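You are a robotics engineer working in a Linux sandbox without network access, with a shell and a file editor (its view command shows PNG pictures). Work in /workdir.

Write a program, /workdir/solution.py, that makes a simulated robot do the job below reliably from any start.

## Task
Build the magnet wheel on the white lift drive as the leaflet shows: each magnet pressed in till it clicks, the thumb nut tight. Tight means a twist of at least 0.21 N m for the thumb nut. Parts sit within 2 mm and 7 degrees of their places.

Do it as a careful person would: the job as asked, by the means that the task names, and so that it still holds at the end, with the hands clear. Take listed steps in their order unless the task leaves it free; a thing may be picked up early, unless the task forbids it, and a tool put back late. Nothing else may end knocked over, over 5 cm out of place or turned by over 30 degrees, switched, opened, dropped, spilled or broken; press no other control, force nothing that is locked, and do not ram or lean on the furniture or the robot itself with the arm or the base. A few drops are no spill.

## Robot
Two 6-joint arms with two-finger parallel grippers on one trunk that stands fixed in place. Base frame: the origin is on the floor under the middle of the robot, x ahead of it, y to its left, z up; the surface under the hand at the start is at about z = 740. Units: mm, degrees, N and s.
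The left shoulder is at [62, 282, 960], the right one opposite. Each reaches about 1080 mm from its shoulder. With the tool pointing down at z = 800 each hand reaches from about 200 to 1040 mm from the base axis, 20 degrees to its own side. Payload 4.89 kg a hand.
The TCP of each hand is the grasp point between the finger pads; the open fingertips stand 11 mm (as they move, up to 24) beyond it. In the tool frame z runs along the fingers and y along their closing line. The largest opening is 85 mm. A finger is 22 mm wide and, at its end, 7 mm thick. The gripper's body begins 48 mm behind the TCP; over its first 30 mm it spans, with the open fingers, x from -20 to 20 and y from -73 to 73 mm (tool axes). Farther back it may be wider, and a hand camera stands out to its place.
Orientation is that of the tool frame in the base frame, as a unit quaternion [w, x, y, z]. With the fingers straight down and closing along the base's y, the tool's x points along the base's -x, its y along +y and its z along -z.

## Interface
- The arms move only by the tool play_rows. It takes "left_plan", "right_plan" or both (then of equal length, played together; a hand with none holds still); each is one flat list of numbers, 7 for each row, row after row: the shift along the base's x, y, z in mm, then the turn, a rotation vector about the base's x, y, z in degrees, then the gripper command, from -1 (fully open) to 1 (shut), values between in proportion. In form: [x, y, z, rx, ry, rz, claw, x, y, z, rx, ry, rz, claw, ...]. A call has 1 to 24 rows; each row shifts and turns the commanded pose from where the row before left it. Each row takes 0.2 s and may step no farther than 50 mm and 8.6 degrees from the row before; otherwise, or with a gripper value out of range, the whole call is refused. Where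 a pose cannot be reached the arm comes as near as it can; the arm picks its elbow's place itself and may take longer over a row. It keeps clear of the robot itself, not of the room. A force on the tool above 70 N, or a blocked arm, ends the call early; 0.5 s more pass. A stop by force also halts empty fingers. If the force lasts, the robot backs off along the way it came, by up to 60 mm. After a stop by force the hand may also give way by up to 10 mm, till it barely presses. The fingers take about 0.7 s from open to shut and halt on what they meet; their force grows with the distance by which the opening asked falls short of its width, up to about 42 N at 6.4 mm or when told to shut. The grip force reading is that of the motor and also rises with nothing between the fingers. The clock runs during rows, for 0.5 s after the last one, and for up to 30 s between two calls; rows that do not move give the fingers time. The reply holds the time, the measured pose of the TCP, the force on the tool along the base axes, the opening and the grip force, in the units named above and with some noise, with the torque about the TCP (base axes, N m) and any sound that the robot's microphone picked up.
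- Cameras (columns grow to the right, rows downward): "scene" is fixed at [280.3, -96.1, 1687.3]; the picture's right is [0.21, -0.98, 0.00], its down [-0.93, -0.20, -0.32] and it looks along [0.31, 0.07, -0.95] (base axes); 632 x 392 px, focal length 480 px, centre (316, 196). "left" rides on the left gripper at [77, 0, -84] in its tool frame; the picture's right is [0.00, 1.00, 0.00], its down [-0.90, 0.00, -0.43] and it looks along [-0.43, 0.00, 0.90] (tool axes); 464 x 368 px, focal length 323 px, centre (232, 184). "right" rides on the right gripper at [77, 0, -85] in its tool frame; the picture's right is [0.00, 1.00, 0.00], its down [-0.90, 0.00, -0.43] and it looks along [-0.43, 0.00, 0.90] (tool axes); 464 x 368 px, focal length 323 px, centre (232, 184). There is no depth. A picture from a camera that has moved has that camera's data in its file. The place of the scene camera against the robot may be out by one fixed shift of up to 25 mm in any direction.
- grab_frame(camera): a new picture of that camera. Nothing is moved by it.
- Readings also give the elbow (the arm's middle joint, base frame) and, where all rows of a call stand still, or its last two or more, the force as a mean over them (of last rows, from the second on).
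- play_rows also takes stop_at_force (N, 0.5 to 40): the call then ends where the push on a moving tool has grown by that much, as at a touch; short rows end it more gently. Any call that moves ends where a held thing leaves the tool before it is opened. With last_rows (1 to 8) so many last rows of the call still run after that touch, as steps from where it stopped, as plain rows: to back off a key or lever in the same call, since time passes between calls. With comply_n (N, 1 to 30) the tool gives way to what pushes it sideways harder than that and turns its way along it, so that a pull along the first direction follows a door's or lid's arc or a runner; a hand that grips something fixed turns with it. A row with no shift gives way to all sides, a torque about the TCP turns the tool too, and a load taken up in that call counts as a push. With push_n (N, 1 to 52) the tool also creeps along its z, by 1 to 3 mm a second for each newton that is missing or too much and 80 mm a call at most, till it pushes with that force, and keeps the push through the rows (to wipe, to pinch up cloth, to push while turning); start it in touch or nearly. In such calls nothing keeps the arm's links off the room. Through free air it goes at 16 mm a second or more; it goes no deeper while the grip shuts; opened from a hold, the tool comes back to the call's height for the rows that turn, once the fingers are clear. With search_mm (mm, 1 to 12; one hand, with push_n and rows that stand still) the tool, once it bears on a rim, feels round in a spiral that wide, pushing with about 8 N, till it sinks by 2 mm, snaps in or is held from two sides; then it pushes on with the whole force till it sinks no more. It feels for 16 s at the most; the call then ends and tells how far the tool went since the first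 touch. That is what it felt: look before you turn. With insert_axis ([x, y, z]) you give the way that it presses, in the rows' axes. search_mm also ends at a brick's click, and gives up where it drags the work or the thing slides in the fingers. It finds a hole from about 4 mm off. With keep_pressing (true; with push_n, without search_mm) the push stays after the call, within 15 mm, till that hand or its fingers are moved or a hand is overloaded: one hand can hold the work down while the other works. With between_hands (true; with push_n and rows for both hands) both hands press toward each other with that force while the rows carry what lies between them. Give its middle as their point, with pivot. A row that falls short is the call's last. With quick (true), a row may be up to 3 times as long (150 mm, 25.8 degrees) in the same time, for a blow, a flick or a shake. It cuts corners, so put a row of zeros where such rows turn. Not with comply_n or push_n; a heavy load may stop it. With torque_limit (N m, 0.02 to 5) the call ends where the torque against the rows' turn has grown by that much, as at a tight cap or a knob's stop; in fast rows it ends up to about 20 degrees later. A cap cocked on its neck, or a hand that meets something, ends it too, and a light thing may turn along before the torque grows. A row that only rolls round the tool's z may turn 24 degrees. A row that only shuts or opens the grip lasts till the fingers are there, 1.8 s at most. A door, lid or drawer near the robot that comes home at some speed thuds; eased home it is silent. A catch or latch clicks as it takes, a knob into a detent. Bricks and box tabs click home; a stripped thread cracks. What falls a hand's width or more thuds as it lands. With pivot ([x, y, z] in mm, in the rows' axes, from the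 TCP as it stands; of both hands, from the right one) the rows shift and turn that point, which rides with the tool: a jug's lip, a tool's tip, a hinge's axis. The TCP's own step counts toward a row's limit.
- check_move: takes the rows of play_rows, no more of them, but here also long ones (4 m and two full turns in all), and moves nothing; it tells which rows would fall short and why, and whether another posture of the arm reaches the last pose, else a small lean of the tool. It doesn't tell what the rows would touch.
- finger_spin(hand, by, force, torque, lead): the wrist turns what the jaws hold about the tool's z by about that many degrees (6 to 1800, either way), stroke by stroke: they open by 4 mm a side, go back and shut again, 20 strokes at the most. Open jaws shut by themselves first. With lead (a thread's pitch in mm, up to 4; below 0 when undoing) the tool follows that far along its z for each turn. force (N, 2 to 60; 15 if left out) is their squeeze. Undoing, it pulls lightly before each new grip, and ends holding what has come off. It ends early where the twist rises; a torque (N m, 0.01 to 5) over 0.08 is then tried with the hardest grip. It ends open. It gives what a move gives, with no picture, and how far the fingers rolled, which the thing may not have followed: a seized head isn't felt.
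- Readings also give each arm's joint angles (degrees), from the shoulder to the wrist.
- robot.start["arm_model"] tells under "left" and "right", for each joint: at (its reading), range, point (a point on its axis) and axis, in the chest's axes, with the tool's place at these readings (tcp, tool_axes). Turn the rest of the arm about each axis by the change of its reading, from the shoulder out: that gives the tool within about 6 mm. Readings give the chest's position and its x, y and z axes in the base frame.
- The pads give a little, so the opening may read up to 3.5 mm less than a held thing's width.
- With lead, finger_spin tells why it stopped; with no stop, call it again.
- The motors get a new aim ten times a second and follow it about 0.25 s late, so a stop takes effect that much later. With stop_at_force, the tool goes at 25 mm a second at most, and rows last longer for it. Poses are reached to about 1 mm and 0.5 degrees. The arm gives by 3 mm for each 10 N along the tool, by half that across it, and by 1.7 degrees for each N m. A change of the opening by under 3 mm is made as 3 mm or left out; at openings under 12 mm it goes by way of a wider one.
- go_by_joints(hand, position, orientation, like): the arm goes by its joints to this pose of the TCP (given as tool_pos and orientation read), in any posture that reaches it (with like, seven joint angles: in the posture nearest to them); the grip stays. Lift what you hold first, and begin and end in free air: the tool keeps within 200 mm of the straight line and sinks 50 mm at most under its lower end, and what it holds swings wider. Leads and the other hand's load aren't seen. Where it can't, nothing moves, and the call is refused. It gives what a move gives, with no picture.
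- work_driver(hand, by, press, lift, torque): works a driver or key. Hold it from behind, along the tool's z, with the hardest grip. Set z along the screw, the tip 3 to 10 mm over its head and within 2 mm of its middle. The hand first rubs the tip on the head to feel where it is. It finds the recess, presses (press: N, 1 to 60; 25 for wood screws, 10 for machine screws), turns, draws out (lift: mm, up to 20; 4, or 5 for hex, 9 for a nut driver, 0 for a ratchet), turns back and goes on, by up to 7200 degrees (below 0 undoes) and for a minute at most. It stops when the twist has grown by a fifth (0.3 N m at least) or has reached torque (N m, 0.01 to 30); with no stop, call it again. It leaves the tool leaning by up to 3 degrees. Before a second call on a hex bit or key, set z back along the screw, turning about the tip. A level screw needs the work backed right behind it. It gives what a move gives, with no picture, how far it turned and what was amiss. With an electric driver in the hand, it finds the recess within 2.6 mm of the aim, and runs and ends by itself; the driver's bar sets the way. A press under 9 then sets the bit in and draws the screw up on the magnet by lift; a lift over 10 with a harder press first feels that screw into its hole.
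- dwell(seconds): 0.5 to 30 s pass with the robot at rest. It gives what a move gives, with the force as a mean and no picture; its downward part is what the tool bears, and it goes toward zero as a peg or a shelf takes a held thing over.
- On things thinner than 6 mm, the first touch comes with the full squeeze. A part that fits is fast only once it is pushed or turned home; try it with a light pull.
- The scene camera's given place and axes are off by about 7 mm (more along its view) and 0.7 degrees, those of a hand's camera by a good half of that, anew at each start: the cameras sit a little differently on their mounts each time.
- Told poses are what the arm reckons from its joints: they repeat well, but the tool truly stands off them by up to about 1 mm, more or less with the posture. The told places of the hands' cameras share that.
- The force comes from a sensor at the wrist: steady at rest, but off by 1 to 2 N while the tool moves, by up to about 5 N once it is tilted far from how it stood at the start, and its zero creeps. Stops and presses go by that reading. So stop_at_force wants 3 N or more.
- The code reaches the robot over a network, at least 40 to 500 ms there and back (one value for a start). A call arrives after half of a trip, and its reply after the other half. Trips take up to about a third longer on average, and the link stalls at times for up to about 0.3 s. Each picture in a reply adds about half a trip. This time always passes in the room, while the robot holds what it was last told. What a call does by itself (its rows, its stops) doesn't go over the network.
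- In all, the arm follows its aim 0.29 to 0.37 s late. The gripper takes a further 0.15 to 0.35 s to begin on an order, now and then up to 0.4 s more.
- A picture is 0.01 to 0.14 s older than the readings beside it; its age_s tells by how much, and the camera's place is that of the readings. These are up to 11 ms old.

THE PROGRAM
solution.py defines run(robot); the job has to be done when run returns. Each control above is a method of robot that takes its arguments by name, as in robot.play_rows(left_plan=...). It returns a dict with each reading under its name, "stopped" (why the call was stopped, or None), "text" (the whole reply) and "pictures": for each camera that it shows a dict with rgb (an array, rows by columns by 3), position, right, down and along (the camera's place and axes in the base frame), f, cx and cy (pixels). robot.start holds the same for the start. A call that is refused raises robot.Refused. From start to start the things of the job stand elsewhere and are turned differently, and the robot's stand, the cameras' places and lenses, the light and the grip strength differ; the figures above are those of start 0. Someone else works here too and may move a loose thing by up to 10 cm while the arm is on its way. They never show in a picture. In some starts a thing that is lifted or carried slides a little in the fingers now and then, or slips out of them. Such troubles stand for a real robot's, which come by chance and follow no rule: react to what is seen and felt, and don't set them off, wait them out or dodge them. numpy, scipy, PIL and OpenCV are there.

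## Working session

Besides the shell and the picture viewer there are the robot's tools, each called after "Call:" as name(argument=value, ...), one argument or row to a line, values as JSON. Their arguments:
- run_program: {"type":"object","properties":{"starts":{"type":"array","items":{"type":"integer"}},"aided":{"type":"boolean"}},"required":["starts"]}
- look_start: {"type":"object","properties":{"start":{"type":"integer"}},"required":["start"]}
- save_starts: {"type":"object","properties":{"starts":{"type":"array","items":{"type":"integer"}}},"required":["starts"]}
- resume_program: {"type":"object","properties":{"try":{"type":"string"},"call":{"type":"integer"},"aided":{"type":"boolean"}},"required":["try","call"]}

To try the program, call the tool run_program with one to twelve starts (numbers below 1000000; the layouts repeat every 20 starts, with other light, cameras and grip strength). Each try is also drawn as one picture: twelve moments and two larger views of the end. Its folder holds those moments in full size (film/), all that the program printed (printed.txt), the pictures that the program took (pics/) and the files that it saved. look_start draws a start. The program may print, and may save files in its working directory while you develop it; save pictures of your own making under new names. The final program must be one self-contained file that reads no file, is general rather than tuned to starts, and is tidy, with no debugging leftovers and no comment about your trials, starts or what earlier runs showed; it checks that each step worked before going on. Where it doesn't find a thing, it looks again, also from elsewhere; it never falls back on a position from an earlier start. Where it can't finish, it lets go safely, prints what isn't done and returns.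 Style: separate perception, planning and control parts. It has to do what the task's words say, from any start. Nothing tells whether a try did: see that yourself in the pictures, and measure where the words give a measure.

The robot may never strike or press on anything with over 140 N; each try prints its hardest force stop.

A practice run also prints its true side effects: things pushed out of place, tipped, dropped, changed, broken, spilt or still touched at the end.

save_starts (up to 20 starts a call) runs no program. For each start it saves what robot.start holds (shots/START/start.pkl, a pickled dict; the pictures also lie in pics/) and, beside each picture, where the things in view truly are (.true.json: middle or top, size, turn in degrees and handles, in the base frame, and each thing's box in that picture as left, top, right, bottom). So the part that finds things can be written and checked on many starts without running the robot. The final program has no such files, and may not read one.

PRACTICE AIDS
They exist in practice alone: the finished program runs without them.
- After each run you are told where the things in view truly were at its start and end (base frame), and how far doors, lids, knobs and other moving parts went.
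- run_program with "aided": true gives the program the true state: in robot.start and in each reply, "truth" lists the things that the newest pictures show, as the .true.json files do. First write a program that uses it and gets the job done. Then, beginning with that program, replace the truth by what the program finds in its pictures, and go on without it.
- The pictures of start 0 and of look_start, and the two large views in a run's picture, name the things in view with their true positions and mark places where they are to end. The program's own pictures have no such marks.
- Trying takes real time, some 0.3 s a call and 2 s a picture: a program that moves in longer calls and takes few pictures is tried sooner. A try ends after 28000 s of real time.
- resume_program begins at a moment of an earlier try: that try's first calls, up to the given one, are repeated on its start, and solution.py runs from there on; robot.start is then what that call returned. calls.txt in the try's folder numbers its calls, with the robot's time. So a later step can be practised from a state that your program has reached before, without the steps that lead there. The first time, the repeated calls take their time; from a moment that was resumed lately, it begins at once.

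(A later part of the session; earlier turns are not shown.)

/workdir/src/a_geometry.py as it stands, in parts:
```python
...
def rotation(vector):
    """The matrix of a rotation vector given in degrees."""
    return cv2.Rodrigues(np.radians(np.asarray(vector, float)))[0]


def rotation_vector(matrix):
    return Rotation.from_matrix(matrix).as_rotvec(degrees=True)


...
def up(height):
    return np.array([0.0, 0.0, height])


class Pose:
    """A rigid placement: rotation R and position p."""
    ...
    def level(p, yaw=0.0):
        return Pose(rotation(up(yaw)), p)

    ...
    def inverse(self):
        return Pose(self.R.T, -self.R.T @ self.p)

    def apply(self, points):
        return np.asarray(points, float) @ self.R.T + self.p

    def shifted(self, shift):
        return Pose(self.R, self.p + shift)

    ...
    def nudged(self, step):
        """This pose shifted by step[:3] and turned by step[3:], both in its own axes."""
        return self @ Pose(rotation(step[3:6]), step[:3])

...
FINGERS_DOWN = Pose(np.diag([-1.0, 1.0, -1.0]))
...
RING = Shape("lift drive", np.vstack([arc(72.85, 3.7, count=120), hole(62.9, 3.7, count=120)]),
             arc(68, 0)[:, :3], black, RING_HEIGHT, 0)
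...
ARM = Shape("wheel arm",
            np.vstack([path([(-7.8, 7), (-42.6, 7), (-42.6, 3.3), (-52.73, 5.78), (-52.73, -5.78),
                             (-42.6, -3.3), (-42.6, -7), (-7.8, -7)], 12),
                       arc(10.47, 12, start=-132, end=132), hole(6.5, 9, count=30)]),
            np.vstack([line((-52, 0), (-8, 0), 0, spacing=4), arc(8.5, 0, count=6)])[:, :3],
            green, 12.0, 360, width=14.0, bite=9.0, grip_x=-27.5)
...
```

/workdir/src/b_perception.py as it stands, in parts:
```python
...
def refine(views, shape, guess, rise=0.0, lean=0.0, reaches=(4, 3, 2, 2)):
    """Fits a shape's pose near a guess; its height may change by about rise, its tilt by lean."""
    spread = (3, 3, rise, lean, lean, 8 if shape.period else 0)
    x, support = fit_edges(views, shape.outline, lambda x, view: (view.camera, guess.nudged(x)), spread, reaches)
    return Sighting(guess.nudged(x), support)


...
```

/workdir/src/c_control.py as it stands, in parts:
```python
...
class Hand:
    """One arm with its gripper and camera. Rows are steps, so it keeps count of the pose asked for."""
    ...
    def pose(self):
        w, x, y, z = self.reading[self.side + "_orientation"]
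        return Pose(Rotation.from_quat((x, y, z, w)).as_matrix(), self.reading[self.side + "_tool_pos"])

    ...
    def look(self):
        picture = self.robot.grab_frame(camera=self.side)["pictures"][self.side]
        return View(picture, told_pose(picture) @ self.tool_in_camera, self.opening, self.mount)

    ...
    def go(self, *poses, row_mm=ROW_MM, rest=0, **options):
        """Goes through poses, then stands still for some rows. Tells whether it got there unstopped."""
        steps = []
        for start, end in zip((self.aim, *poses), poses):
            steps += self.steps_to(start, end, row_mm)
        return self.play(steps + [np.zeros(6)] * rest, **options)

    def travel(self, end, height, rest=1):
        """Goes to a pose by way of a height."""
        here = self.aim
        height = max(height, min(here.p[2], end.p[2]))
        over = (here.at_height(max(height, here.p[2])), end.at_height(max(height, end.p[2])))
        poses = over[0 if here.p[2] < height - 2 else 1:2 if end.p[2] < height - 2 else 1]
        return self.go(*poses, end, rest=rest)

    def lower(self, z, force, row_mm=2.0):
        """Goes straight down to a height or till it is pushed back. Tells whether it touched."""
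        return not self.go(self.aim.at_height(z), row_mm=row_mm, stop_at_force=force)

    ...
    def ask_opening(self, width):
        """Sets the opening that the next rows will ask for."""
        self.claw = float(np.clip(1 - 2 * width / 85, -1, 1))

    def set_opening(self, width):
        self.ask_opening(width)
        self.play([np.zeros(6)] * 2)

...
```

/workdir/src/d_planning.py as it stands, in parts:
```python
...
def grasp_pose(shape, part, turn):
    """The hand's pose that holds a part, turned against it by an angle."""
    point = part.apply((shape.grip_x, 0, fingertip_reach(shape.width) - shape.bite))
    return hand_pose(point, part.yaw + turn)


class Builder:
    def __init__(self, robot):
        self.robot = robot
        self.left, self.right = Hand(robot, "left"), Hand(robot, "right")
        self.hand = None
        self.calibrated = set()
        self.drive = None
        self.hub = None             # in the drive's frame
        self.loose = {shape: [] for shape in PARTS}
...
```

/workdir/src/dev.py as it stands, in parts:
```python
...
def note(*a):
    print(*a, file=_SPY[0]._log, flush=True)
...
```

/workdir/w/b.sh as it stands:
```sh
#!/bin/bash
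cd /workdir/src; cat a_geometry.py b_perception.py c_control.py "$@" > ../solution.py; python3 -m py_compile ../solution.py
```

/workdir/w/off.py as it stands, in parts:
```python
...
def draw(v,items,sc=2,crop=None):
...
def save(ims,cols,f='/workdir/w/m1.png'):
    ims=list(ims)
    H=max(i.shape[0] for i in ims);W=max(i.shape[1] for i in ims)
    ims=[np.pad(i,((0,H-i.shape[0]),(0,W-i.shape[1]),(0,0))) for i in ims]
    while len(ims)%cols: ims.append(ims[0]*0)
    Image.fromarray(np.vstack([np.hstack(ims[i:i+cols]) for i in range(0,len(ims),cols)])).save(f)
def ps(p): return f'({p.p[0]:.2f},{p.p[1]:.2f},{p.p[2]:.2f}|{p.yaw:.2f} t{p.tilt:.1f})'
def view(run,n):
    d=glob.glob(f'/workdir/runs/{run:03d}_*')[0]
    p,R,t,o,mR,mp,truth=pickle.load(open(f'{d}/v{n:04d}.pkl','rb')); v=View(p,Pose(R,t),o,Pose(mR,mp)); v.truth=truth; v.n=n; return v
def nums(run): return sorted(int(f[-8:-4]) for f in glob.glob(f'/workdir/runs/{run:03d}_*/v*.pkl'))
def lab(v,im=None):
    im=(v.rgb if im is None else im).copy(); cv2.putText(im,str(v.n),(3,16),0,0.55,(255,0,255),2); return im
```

```bash
cd /workdir/w; cat > t4.py <<'E'
from off import *
n=nums(11); print(n)
k0=[k for k in n if k>140][:12]
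save([lab(view(11,k)) for k in k0],4)
E
python3 t4.py
```

```text
[2, 4, 9, 11, 13, 15, 17, 20, 25, 27, 29, 31, 33, 35, 37, 42, 47, 50, 52, 57, 62, 65, 70, 75, 77, 83, 90, 92, 97, 116, 118, 123, 132, 134, 139, 144, 147, 152, 179, 191, 193, 198, 210, 222, 224, 229, 231, 236, 238, 243, 245, 247, 249]
```

View /workdir/w/m1.png

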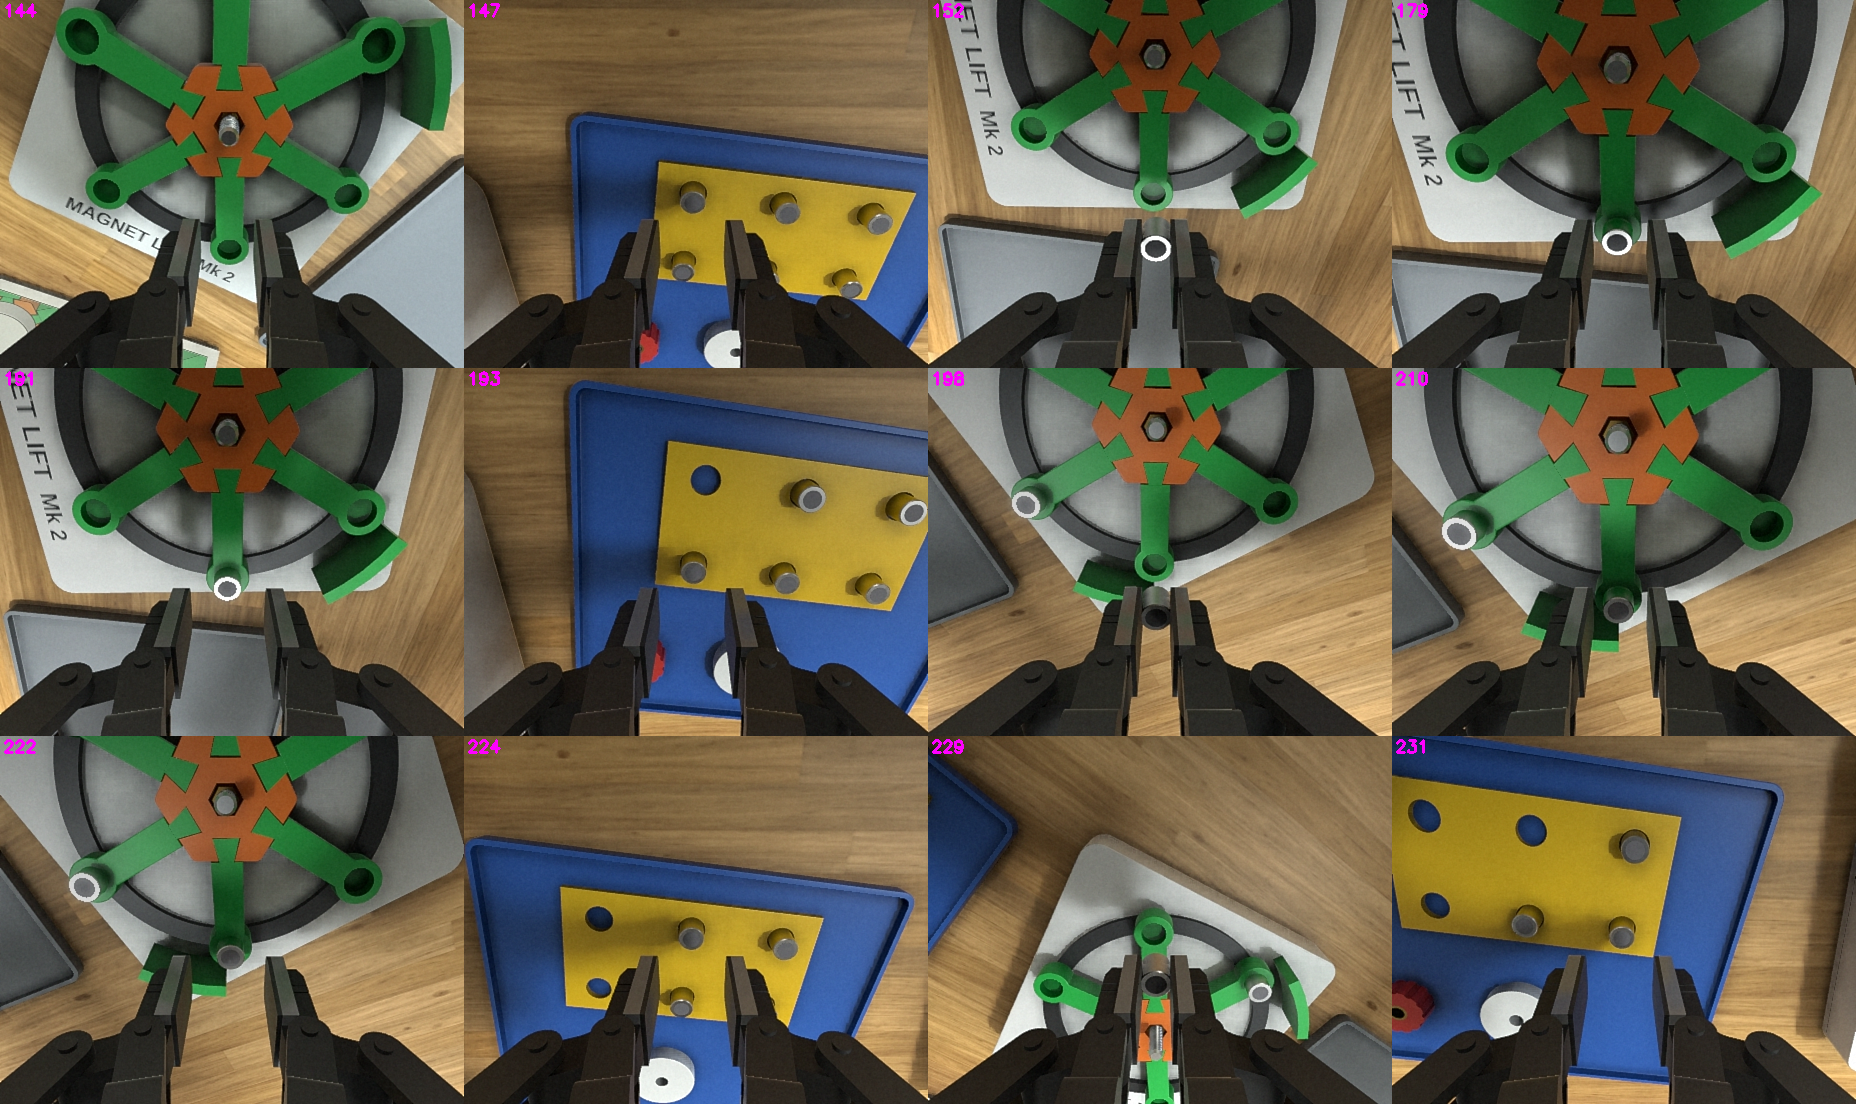

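```bash
cd /workdir; grep -h "heard" runs/00[789]*/log.txt runs/011*/log.txt | cut -c1-220; cd w; cat > t5.py <<'E'
from off import *
v=view(11,144)
im=cv2.resize(v.rgb[0:90,40:130],None,fx=8,fy=8,interpolation=cv2.INTER_CUBIC)
im2=cv2.resize(v.rgb[200:290,185:275],None,fx=8,fy=8,interpolation=cv2.INTER_CUBIC)
save([im,im2],2)
E
python3 t5.py; ls /workdir/w/leaf*
```

```text
#136 292.1 play r n13 {'stop_at_force': 3.5} [557.0, 81.9, 811.3] y101.6 t1.3 F[-0.1, 0.8, 1.2] M[-0.16, -0.01, 0.02] w12.7 g41.4 heard: snap | stopped in row 11 (right hand): TOUCH
#169 333.8 play r n13 {'stop_at_force': 4} [562.3, 86.4, 811.3] y96.5 t0.4 F[-0.3, 0.1, 0.8] M[0.0, -0.05, 0.0] w12.7 g41.8 heard: snap | stopped in row 12 (right hand): TOUCH
#200 384.3 play r n13 {'stop_at_force': 4} [508.7, 45.9, 812.3] y156.5 t0.3 F[-0.6, 0.2, 0.6] M[-0.02, -0.11, 0.03] w12.7 g42.1 heard: snap | stopped in row 11 (right hand): TOUCH
/workdir/w/leaf0.png
/workdir/w/leafa0.png
/workdir/w/leafa1.png
/workdir/w/leafa2.png
/workdir/w/leafb0.png
/workdir/w/leafb1.png
/workdir/w/leafb2.png
```

View /workdir/w/m1.png

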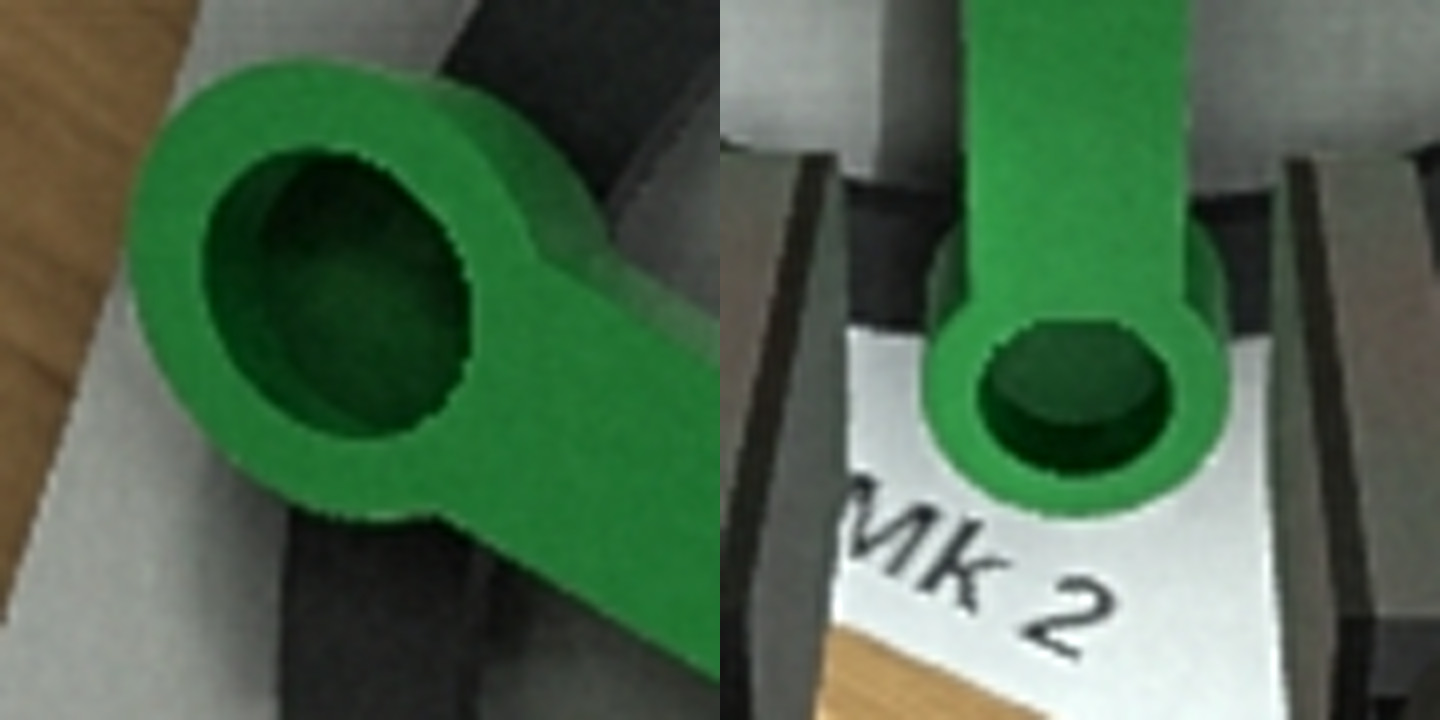

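View /workdir/runs/011_start0/film.png

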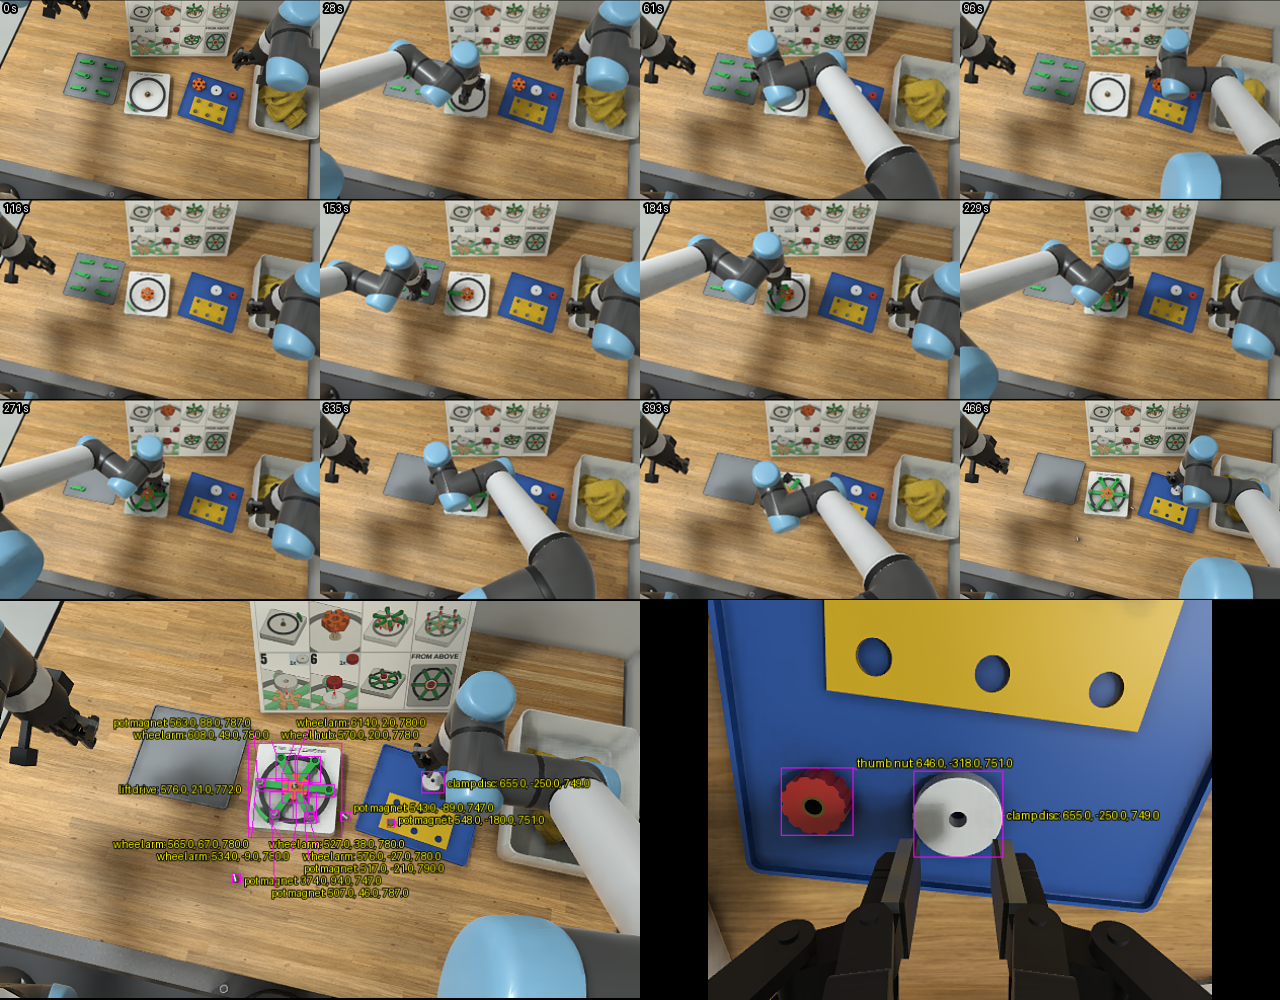

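```bash
cd /workdir/w; cat > t5.py <<'E'
from off import *
ims=[]
for n,turn in ((42,0),(57,180),(70,0),(97,0),(123,0),(139,0)):
    v=view(11,n)
    g=FINGERS_DOWN@Pose.level((0,0,0),turn).inverse()@Pose(p=(27.5,0,-14.7))
    best=None
    for dx in (-1.5,0,1.5):
        f=refine([v],ARM,v.tool@g@Pose(p=(dx,0,0)),rise=0.3)
        print(n,dx,ps((v.tool@g).inverse()@f.pose),round(f.support,2))
        if best is None or f.support>best.support: best=f
    a=draw(v,[(ARM.outline,best.pose)],4,(195,150,270,368)); b=draw(v,[],4,(195,150,270,368))
    ims+= [b]
save(ims,6)
E
python3 t5.py
```

```text
42 -1.5 (-1.06,-0.64,-0.06|-1.91 t0.0) 0.26
42 0 (-0.90,-0.59,-0.12|-1.82 t0.0) 0.27
42 1.5 (1.30,-0.34,0.03|-1.23 t0.0) 0.27
57 -1.5 (-1.67,-0.11,0.04|-2.02 t0.0) 0.27
57 0 (-1.35,-0.45,0.07|-2.60 t0.0) 0.27
57 1.5 (2.58,-0.03,-0.04|-1.71 t0.0) 0.27
70 -1.5 (-2.44,0.29,0.01|1.16 t0.0) 0.28
70 0 (-1.52,0.09,0.02|0.61 t0.0) 0.29
70 1.5 (2.80,1.57,-0.00|0.48 t0.0) 0.26
97 -1.5 (-1.87,-0.62,-0.12|-0.30 t0.0) 0.9
97 0 (-1.86,-0.61,-0.13|-0.30 t0.0) 0.9
97 1.5 (1.83,-0.47,-0.01|-1.24 t0.0) 0.28
123 -1.5 (-1.97,-0.68,-0.05|-0.42 t0.0) 0.91
123 0 (-1.96,-0.68,-0.05|-0.42 t0.0) 0.91
123 1.5 (1.85,-0.44,-0.03|-1.25 t0.0) 0.32
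139 -1.5 (-2.63,-0.49,-0.12|-0.05 t0.0) 0.82
139 0 (-0.31,0.96,-0.00|0.88 t0.0) 0.32
139 1.5 (0.94,-0.27,-0.03|-0.87 t0.0) 0.35
```

View /workdir/w/m1.png

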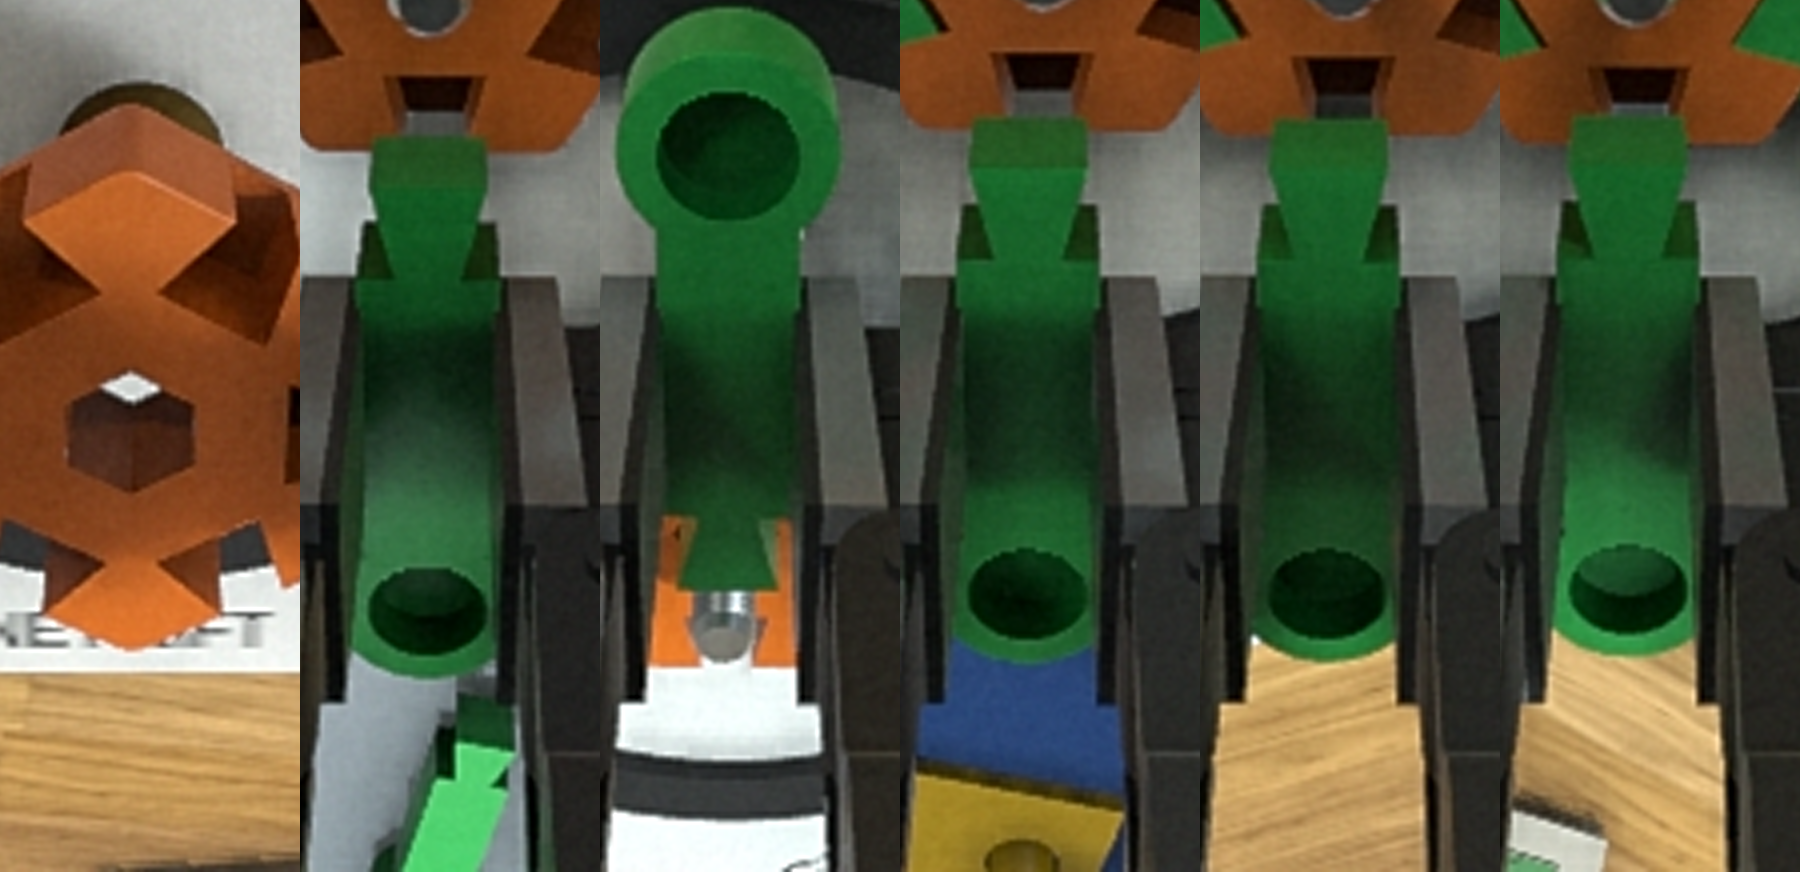

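```bash
cd /workdir/w; cat > t6.py <<'E'
from off import *
import sys
run=int(sys.argv[1]); c=np.array([570,19,773.5])
for n in nums(run):
    v=view(run,n)
    if np.hypot(*(v.tool.p-c)[:2])>130: continue
    side='L' if 0 else ''
    f=refine([v],RING,Pose(p=c),rise=3,lean=1.5,reaches=(8,6,4,3,2,2))
    if f.support<.4: continue
    r=rotation_vector(f.pose.R); rt=Pose.level((0,0,0),v.tool.yaw).R.T@r
    print(n,v.tool.p,round(v.tool.yaw),'mount',np.round(v.told.inverse().apply(v.camera.p),1),'ring',f.pose.p,'tilt base',r[:2],'tool',rt[:2],round(f.support,2))
E
python3 t6.py 11
```

```text
2 [575.19  -0.23 953.89] 0 mount [0. 0. 0.] ring [573.18  17.97 765.38] tilt base [0.2  0.06] tool [0.2  0.06] 0.99
4 [564.59  18.56 871.09] 0 mount [0. 0. 0.] ring [573.02  17.6  765.32] tilt base [0.16 0.09] tool [0.16 0.08] 0.99
9 [564.37  63.17 870.05] 0 mount [0. 0. 0.] ring [572.73  17.72 765.2 ] tilt base [0.12 0.08] tool [0.12 0.08] 1.0
11 [569.68  30.92 824.54] 100 mount [0. 0. 0.] ring [567.88  20.97 768.61] tilt base [-1.26 -2.24] tool [-2.    1.62] 0.63
13 [590.79  -7.69 815.39] 0 mount [0. 0. 0.] ring [571.16  20.25 771.15] tilt base [-1.47  2.98] tool [-1.48  2.98] 0.54
15 [570.69   3.65 824.6 ] -100 mount [0. 0. 0.] ring [569.28  16.51 767.8 ] tilt base [1.71 0.81] tool [-1.1   1.55] 0.65
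17 [524.68  27.28 878.96] -50 mount [0. 0. 0.] ring [570.39  15.41 765.44] tilt base [ 0.01 -0.14] tool [ 0.11 -0.08] 0.97
20 [560.26  19.82 869.16] 0 mount [0. 0. 0.] ring [572.61  17.15 768.9 ] tilt base [-0.08 -0.47] tool [-0.08 -0.47] 0.99
25 [563.64  62.6  869.55] 0 mount [0. 0. 0.] ring [572.78  17.11 769.18] tilt base [-0.21 -0.52] tool [-0.21 -0.52] 1.0
27 [569.21  28.35 824.4 ] 100 mount [0. 0. 0.] ring [571.25  21.43 768.91] tilt base [0.32 0.22] tool [ 0.17 -0.35] 0.99
29 [589.84  -8.05 814.53] 0 mount [0. 0. 0.] ring [572.26  17.27 768.76] tilt base [-0.13 -0.43] tool [-0.13 -0.43] 0.97
31 [570.11   3.09 824.55] -100 mount [0. 0. 0.] ring [568.02  16.91 769.06] tilt base [-0.67  0.06] tool [ 0.06 -0.67] 0.98
33 [524.23  26.12 878.  ] -50 mount [0. 0. 0.] ring [570.58  15.3  769.51] tilt base [-0.55 -0.42] tool [-0.03 -0.69] 0.98
42 [569.47  18.7  841.88] 7 mount [ 1.2  1.8 -5.3] ring [569.97  18.96 773.67] tilt base [0.01 0.18] tool [0.03 0.18] 0.85
47 [569.85  19.21 838.81] 7 mount [ 1.2  1.8 -5.3] ring [570.37  18.69 773.68] tilt base [0.04 0.19] tool [0.06 0.19] 0.99
57 [563.84  59.19 827.77] 98 mount [ 2.1  0.3 -8.7] ring [569.45  19.55 773.36] tilt base [-0.09  0.26] tool [0.27 0.06] 0.95
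62 [563.1   60.42 833.3 ] 98 mount [ 2.1  0.3 -8.7] ring [569.51  19.39 773.2 ] tilt base [-0.09  0.27] tool [0.28 0.06] 0.93
70 [531.24  35.56 827.46] -21 mount [ 2.1  0.3 -8.7] ring [569.54  19.61 773.46] tilt base [-0.11  0.04] tool [-0.11  0.  ] 0.8
75 [532.    35.69 833.37] -21 mount [ 2.1  0.3 -8.7] ring [569.39  19.54 773.57] tilt base [-0.04  0.13] tool [-0.08  0.11] 0.86
83 [535.01  -5.31 826.69] -143 mount [ 2.1  0.3 -8.7] ring [569.54  19.33 773.12] tilt base [-0.01  0.11] tool [-0.05 -0.09] 0.78
90 [536.12  -6.01 832.48] -143 mount [ 2.1  0.3 -8.7] ring [569.44  19.48 773.55] tilt base [-0.12  0.1 ] tool [ 0.03 -0.15] 0.81
97 [574.27 -22.73 828.52] -82 mount [ 2.1  0.3 -8.7] ring [569.48  19.21 773.28] tilt base [-0.04 -0.02] tool [ 0.02 -0.04] 0.82
116 [574.58 -23.49 835.07] -83 mount [ 2.1  0.3 -8.7] ring [569.59  19.34 773.24] tilt base [-0.14 -0.02] tool [ 0.   -0.15] 0.85
123 [607.29   1.88 828.02] -24 mount [ 2.1  0.3 -8.7] ring [569.75  19.38 773.25] tilt base [0.15 0.15] tool [0.08 0.2 ] 0.78
132 [609.67   3.29 835.49] -23 mount [ 2.1  0.3 -8.7] ring [569.6   19.96 773.47] tilt base [-0.31 -0.16] tool [-0.23 -0.27] 0.7
139 [601.97  43.85 828.86] 37 mount [ 2.1  0.3 -8.7] ring [569.53  19.46 773.36] tilt base [-0.01  0.28] tool [0.16 0.23] 0.68
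144 [603.28  45.72 834.93] 38 mount [ 2.1  0.3 -8.7] ring [569.62  19.63 773.41] tilt base [0.02 0.45] tool [0.29 0.34] 0.67
152 [559.42  88.12 846.7 ] 98 mount [ 1.2  1.8 -5.3] ring [569.95  18.92 773.98] tilt base [-0.15  0.33] tool [0.35 0.1 ] 0.76
179 [561.43  86.79 815.51] 97 mount [ 1.2  1.8 -5.3] ring [570.    18.66 773.95] tilt base [0.17 0.2 ] tool [ 0.18 -0.2 ] 0.82
191 [561.71  86.63 832.08] 97 mount [ 1.2  1.8 -5.3] ring [570.03  19.1  773.73] tilt base [-0.09  0.4 ] tool [0.41 0.05] 0.77
198 [506.94  45.24 847.45] 157 mount [ 1.2  1.8 -5.3] ring [569.94  18.49 773.97] tilt base [-0.02  0.03] tool [ 0.03 -0.02] 0.8
210 [507.93  45.79 815.96] 157 mount [ 1.2  1.8 -5.3] ring [570.11  18.9  773.86] tilt base [0.02 0.12] tool [ 0.04 -0.12] 0.78
222 [507.9   44.85 832.28] 157 mount [ 1.2  1.8 -5.3] ring [570.1   18.36 773.75] tilt base [0.1  0.11] tool [-0.05 -0.14] 0.81
229 [513.89 -20.35 847.68] 35 mount [ 1.2  1.8 -5.3] ring [570.69  18.67 772.83] tilt base [-0.58 -0.24] tool [-0.61  0.14] 0.54
236 [514.01 -21.11 847.  ] 36 mount [ 1.2  1.8 -5.3] ring [570.5   18.74 772.97] tilt base [0.03 0.04] tool [0.05 0.01] 0.51
243 [513.38 -20.45 846.64] 35 mount [ 1.2  1.8 -5.3] ring [570.41  18.72 772.93] tilt base [-0.19 -0.45] tool [-0.41 -0.26] 0.62
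```

```bash
cd /workdir; grep -A9 "STEP fit_arm" runs/011*/log.txt | grep -v survey | cut -c1-170 | head -70
```

```text
STEP fit_arm (0,)
#48 116.1 play r n13  [519.5, -370.9, 959.9] y-0.2 t0.3 F[-0.2, 0.7, -0.2] M[-0.09, -0.02, 0.01] w59.3 g0.1 
#49 118.0 play l n6  [577.3, 240.0, 927.0] y0.0 t0.2 F[-0.2, -0.1, 0.9] M[0.0, -0.02, 0.01] w85.2 g0.1 
#50 grab left
--
STEP fit_arm (1,)
#63 148.2 play l n24  [542.7, 196.3, 853.1] y-88.1 t0.4 F[0.1, -0.4, 0.3] M[0.05, 0.03, 0.02] w27.6 g0.2 
#64 149.7 play l n4  [541.9, 202.1, 810.3] y-95.8 t0.3 F[0.4, 0.2, 1.3] M[-0.03, 0.06, 0.02] w27.6 g0.1 
#65 grab left
  found wheel arm [('(544.56,228.07,755.78|83.86 t0.0)', 1.0)] for (544.59,228.26,755.75|83.92 t0.0)
#66 152.7 play l n1  [541.2, 202.0, 785.0] y-96.3 t0.3 F[0.2, 0.2, 1.1] M[-0.02, 0.03, 0.02] w27.6 g0.0 
#67 154.2 play l n4 {'stop_at_force': 6} [542.1, 201.4, 770.1] y-96.3 t0.3 F[-0.3, 0.2, 1.1] M[-0.03, -0.04, 0.02] w27.6 g0.1 
#68 155.8 play l n2  [542.2, 201.5, 770.2] y-96.3 t0.3 F[-0.3, 0.1, 1.2] M[-0.01, -0.05, 0.02] w13.9 g41.7 
#69 159.5 play l n15  [530.9, 35.6, 827.4] y-20.7 t0.3 F[0.3, -0.4, 1.2] M[0.07, 0.07, 0.01] w13.9 g40.8 
#70 grab left
--
STEP fit_arm (2,)
#76 172.3 play l n18  [666.2, 201.2, 808.8] y87.6 t0.1 F[0.7, 0.2, 1.1] M[-0.02, 0.1, 0.02] w27.6 g0.0 
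#77 grab left
  found wheel arm [('(666.93,228.64,754.94|87.86 t0.0)', 1.0)] for (667.31,228.02,755.25|87.78 t0.0)
#78 175.4 play l n1  [666.0, 201.3, 783.7] y87.6 t0.1 F[0.0, -0.4, 1.2] M[0.05, 0.02, 0.03] w27.6 g0.0 
#79 176.9 play l n4 {'stop_at_force': 6} [666.1, 201.2, 769.0] y87.6 t0.1 F[0.8, 0.0, 1.4] M[0.0, 0.13, 0.03] w27.6 g0.1 
#80 178.6 play l n2  [666.1, 201.2, 768.9] y87.6 t0.1 F[0.7, 0.2, 1.3] M[-0.03, 0.12, 0.02] w13.9 g42.2 
#81 184.1 play l n24  [571.9, 52.5, 852.8] y-79.6 t0.1 F[0.5, 0.3, 0.5] M[-0.04, 0.07, 0.01] w13.9 g42.1 
#82 186.8 play l n10  [535.6, -4.1, 826.9] y-143.0 t0.2 F[0.1, 0.1, 0.8] M[-0.01, 0.03, 0.02] w13.9 g41.7 
#83 grab left
--
STEP fit_arm (3,)
#91 200.3 play l n13  [665.1, 317.4, 809.6] y-82.5 t0.1 F[0.4, 0.3, 1.0] M[-0.03, 0.06, 0.02] w27.6 g0.1 
#92 grab left
  found wheel arm [('(669.09,290.68,755.58|-82.19 t0.0)', 0.99)] for (669.89,290.39,754.73|-82.19 t0.0)
#93 203.4 play l n1  [665.1, 317.2, 785.0] y-82.5 t0.1 F[0.9, -0.1, 1.3] M[0.02, 0.14, 0.02] w27.6 g0.0 
#94 204.9 play l n4 {'stop_at_force': 6} [664.9, 317.4, 770.2] y-82.5 t0.1 F[0.5, -0.3, 1.0] M[0.04, 0.07, 0.01] w27.6 g0.0 
#95 206.4 play l n2  [664.9, 317.4, 770.2] y-82.0 t0.2 F[0.4, -0.3, 1.5] M[0.04, 0.06, 0.02] w13.9 g41.7 
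#96 209.9 play l n14  [574.5, -21.7, 828.4] y-82.5 t0.3 F[0.3, -0.2, 1.0] M[0.04, 0.05, 0.02] w13.9 g41.6 
#97 grab left
  held (-1.41,-1.03,-0.10|-0.09 t0.0) 0.91 free [-0.34 -1.13 -1.22] [-0.92 -0.94 -0.18] 0.94
--
STEP fit_arm (4,)
#117 248.0 play l n13  [605.5, 318.0, 810.2] y-96.1 t0.2 F[0.6, -0.1, 1.3] M[0.01, 0.1, 0.04] w27.6 g0.0 
#118 grab left
  found wheel arm [('(602.02,290.38,755.73|-96.19 t0.0)', 0.99)] for (602.55,290.44,755.09|-96.17 t0.0)
#119 250.6 play l n1  [604.4, 317.4, 784.9] y-96.1 t0.3 F[1.1, -0.2, 1.4] M[0.03, 0.17, 0.02] w27.6 g0.0 
#120 252.1 play l n4 {'stop_at_force': 6} [604.7, 317.7, 770.4] y-96.1 t0.2 F[0.8, -0.5, 1.6] M[0.1, 0.14, 0.03] w27.6 g0.0 
#121 253.7 play l n2  [604.6, 317.8, 770.5] y-96.2 t0.3 F[1.1, 0.2, 1.6] M[0.0, 0.17, 0.03] w13.9 g42.2 
#122 257.2 play l n14  [607.1, 2.2, 828.1] y-23.9 t0.2 F[0.8, 0.0, 0.7] M[0.0, 0.15, 0.02] w13.9 g42.0 
#123 grab left
  held (-1.92,-1.04,0.02|-0.41 t0.0) 0.91 free [-1.25 -1.05 -0.56] [ 0.6  -0.91 -0.38] 0.89
--
STEP fit_arm (5,)
#133 275.5 play l n13  [541.2, 317.8, 810.4] y-85.7 t0.2 F[0.8, 0.1, 1.0] M[-0.01, 0.14, 0.02] w27.6 g0.1 
#134 grab left
  found wheel arm [('(543.74,290.23,755.78|-86.13 t0.0)', 1.0)] for (544.05,290.27,755.71|-85.96 t0.0)
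#135 278.0 play l n1  [542.1, 317.5, 785.4] y-86.1 t0.2 F[0.9, -0.1, 1.3] M[0.02, 0.14, 0.02] w27.6 g0.1 
#136 279.5 play l n4 {'stop_at_force': 6} [541.8, 317.4, 771.1] y-86.1 t0.2 F[0.9, -0.2, 1.7] M[0.03, 0.15, 0.03] w27.6 g0.0 
#137 281.2 play l n2  [541.8, 317.4, 771.3] y-86.1 t0.2 F[0.6, -0.2, 1.7] M[0.02, 0.09, 0.03] w13.9 g41.5 
#138 286.1 play l n21  [602.3, 43.7, 828.8] y37.3 t0.1 F[0.9, -0.2, 0.9] M[0.02, 0.16, 0.01] w13.9 g42.1 
#139 grab left
  held (-1.54,-0.64,-0.12|-0.11 t0.0) 0.9 free [-0.99 -0.68 -0.77] [-0.88 -0.06 -0.13] 0.91
```

```bash
cd /workdir/w; cat > t7.py <<'E'
from off import *
A=[(602.7,228.2,95),(544.6,228.2,84),(667,228.4,88),(669.3,290.6,-82),(602.2,290.4,-96),(543.8,290.2,-86)]
for n in (50,52,65,77,92,118,134):
    v=view(11,n); print(n,v.tool.p,round(v.tool.yaw))
    for i,(x,y,a) in enumerate(A):
        f=refine([v],ARM,Pose.level((x,y,755.6),a),rise=0,reaches=(6,4,3,2,2)); g=refine([v],ARM,f.pose,rise=3,lean=2)
        if f.support>.8: print('   ',i,ps(f.pose),round(f.support,2),'free',g.pose.p,rotation_vector(g.pose.R@f.pose.R.T),round(g.support,2))
E
python3 t7.py
```

```text
50 [577.49 239.98 926.97] 0
    1 (544.62,228.24,755.60|83.91 t0.0) 1.0 free [544.62 228.26 755.66] [-0.06  0.28 -0.01] 1.0
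    2 (667.08,228.04,755.60|87.78 t0.0) 1.0 free [667.18 228.06 755.48] [-0.11  0.45 -0.13] 1.0
    3 (669.33,290.18,755.60|-82.20 t0.0) 0.99 free [669.83 290.4  754.8 ] [-0.36  0.09 -0.24] 0.99
    4 (602.34,290.32,755.60|-96.18 t0.0) 0.99 free [602.61 290.44 754.93] [0.23 0.72 0.08] 0.99
    5 (544.06,290.31,755.60|-85.98 t0.0) 0.99 free [544.07 290.27 755.7 ] [0.1  0.26 0.07] 0.99
52 [603.98 200.55 810.04] 95
    0 (602.67,228.02,755.60|94.80 t0.0) 0.98 free [602.61 229.   754.19] [0.75 0.4  0.02] 0.99
    1 (544.73,228.30,755.60|83.72 t0.0) 1.0 free [544.56 228.59 755.17] [ 0.28 -0.78 -0.23] 1.0
    2 (666.89,227.74,755.60|87.88 t0.0) 1.0 free [667.43 228.67 754.2 ] [0.55 0.68 0.22] 1.0
    4 (602.42,289.95,755.60|-96.37 t0.0) 1.0 free [602.34 291.7  754.09] [ 0.41 -0.16  0.02] 1.0
65 [541.63 200.9  810.3 ] -96
    1 (544.55,228.01,755.60|83.86 t0.0) 1.0 free [544.54 227.92 755.26] [-0.65 -0.09  0.01] 1.0
    5 (544.06,290.16,755.60|-86.00 t0.0) 1.0 free [544.   290.15 754.95] [0.16 0.21 0.  ] 0.97
77 [665.12 201.57 808.8 ] 88
    2 (666.91,228.18,755.60|87.84 t0.0) 0.99 free [666.97 229.57 753.6 ] [1.01 0.24 0.05] 1.0
    3 (669.22,290.07,755.60|-81.85 t0.0) 1.0 free [669.31 291.48 754.38] [ 0.23  0.17 -0.06] 1.0
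92 [664.96 316.24 809.57] -82
    3 (669.09,290.69,755.60|-82.18 t0.0) 1.0 free [669.15 290.21 754.91] [-0.63 -0.02  0.  ] 0.99
    4 (602.10,290.84,755.60|-96.22 t0.0) 1.0 free [601.77 290.22 754.7 ] [-0.67 -0.55  0.22] 1.0
118 [605.3  316.61 810.39] -96
    4 (602.01,290.30,755.60|-96.18 t0.0) 0.99 free [602.   290.21 755.53] [-0.38  0.04 -0.  ] 0.99
    5 (543.72,290.38,755.60|-86.25 t0.0) 1.0 free [543.63 290.13 755.41] [-0.69 -0.56  0.39] 1.0
134 [541.15 316.37 810.46] -86
    5 (543.74,290.13,755.60|-86.14 t0.0) 1.0 free [543.77 289.79 755.19] [-0.72 -0.18  0.01] 1.0
```

```bash
cd /workdir/src; cat > x4.py <<'E'
def run(robot):
    L=Hand(robot,'left'); L.mount=Pose(rotation((-.01,-.09,-.4)),(2.11,.28,-8.72))
    for part,turn in ((Pose.level((669.1,290.6,755.6),-82.2),0),(Pose.level((602.7,228.2,755.6),94.8),0),(Pose.level((602.1,290.4,755.6),-96.2),0)):
        L.ask_opening(28)
        g=grasp_pose(ARM,part,turn)
        def see(tag,guess):
            v=L.look(); f=max((refine([v],ARM,guess.nudged(np.array([dx,0,0,0,0,0.]))) for dx in (-1.5,0,1.5)),key=lambda f:f.support)
            note(tag,ps(f.pose),round(f.support,2),'in hand',ps(FINGERS_DOWN@v.tool.inverse()@f.pose),'tool',ps(v.tool),ps(L.pose)); return v.tool.inverse()@f.pose
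        L.travel(g.shifted(up(40)),853); see('hover',part)
        L.go(g.shifted(up(15)),rest=1); see('15',part)
        L.lower(g.p[2],6,4); see('down',part)
        L.set_opening(0); h=see('shut',part)
        L.go(L.aim.shifted(up(5)),rest=1); h=see('up5',L.pose@h)
        L.go(L.aim.shifted(up(80)),rest=1); h=see('up85',L.pose@h)
        L.go(L.aim.shifted((-60,-200,0)),rest=1); h=see('side',L.pose@h)
        L.travel(g.shifted(up(6)),853); h=see('back',L.pose@h)
        L.lower(g.p[2]-3,4,1); L.set_opening(28); L.go(L.aim.shifted(up(30)))
E
python3 - <<'E'
s=open('/workdir/src/d_planning.py').read()
open('/tmp/p.py','w').write(s[:s.index('class Builder')])
E
../w/b.sh /tmp/p.py x4.py dev.py
```

```text
(no output)
```

Call:
run_program(
  starts=[0],
)

```text
start 0: the program ran to its end; ended at 70 s after 59 calls; force stops 0; side effects: none; picture: runs/012_start0/film.png
truly, at the start (base frame, mm): lift drive middle [576.0, 21.0, 772.0], turned 98.0 degrees; wheel hub middle [664.0, -174.0, 751.0], turned -83.0 degrees; wheel arm middle [543.0, 312.0, 750.0], turned -86.0 degrees; wheel arm middle [543.0, 208.0, 750.0], turned 84.0 degrees; wheel arm middle [605.0, 312.0, 750.0], turned -96.0 degrees; wheel arm middle [605.0, 208.0, 750.0], turned 95.0 degrees; wheel arm middle [667.0, 312.0, 750.0], turned -82.0 degrees; wheel arm middle [667.0, 208.0, 750.0], turned 88.0 degrees; clamp disc middle [655.0, -250.0, 749.0], turned -97.0 degrees; pot magnet middle [548.0, -180.0, 751.0], turned 83.0 degrees; pot magnet middle [542.0, -230.0, 751.0], turned 83.0 degrees; pot magnet middle [536.0, -279.0, 751.0], turned 83.0 degrees; pot magnet middle [594.0, -186.0, 751.0], turned 83.0 degrees; pot magnet middle [588.0, -235.0, 751.0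], turned 83.0 degrees; pot magnet middle [582.0, -285.0, 751.0], turned 83.0 degrees; thumb nut middle [646.0, -317.0, 751.0], turned 83.0 degrees
truly, at the end (base frame, mm): lift drive middle [576.0, 21.0, 772.0], turned 98.0 degrees; wheel hub middle [664.0, -174.0, 751.0], turned -83.0 degrees; wheel arm middle [543.0, 312.0, 750.0], turned -86.0 degrees; wheel arm middle [543.0, 208.0, 750.0], turned 84.0 degrees; wheel arm middle [604.0, 312.0, 750.0], turned -96.0 degrees; wheel arm middle [604.0, 208.0, 750.0], turned 94.0 degrees; wheel arm middle [666.0, 313.0, 750.0], turned -82.0 degrees; wheel arm middle [667.0, 208.0, 750.0], turned 88.0 degrees; clamp disc middle [655.0, -250.0, 749.0], turned -97.0 degrees; pot magnet middle [548.0, -180.0, 751.0], turned 83.0 degrees; pot magnet middle [542.0, -230.0, 751.0], turned 83.0 degrees; pot magnet middle [536.0, -279.0, 751.0], turned 83.0 degrees; pot magnet middle [594.0, -186.0, 751.0], turned 83.0 degrees; pot magnet middle [588.0, -235.0, 751.0], turned 83.0 degrees; pot magnet middle [582.0, -285.0, 751.0], turned 83.0 degrees; thumb nut middle [646.0, -317.0, 751.0], turned 83.0 degrees
```

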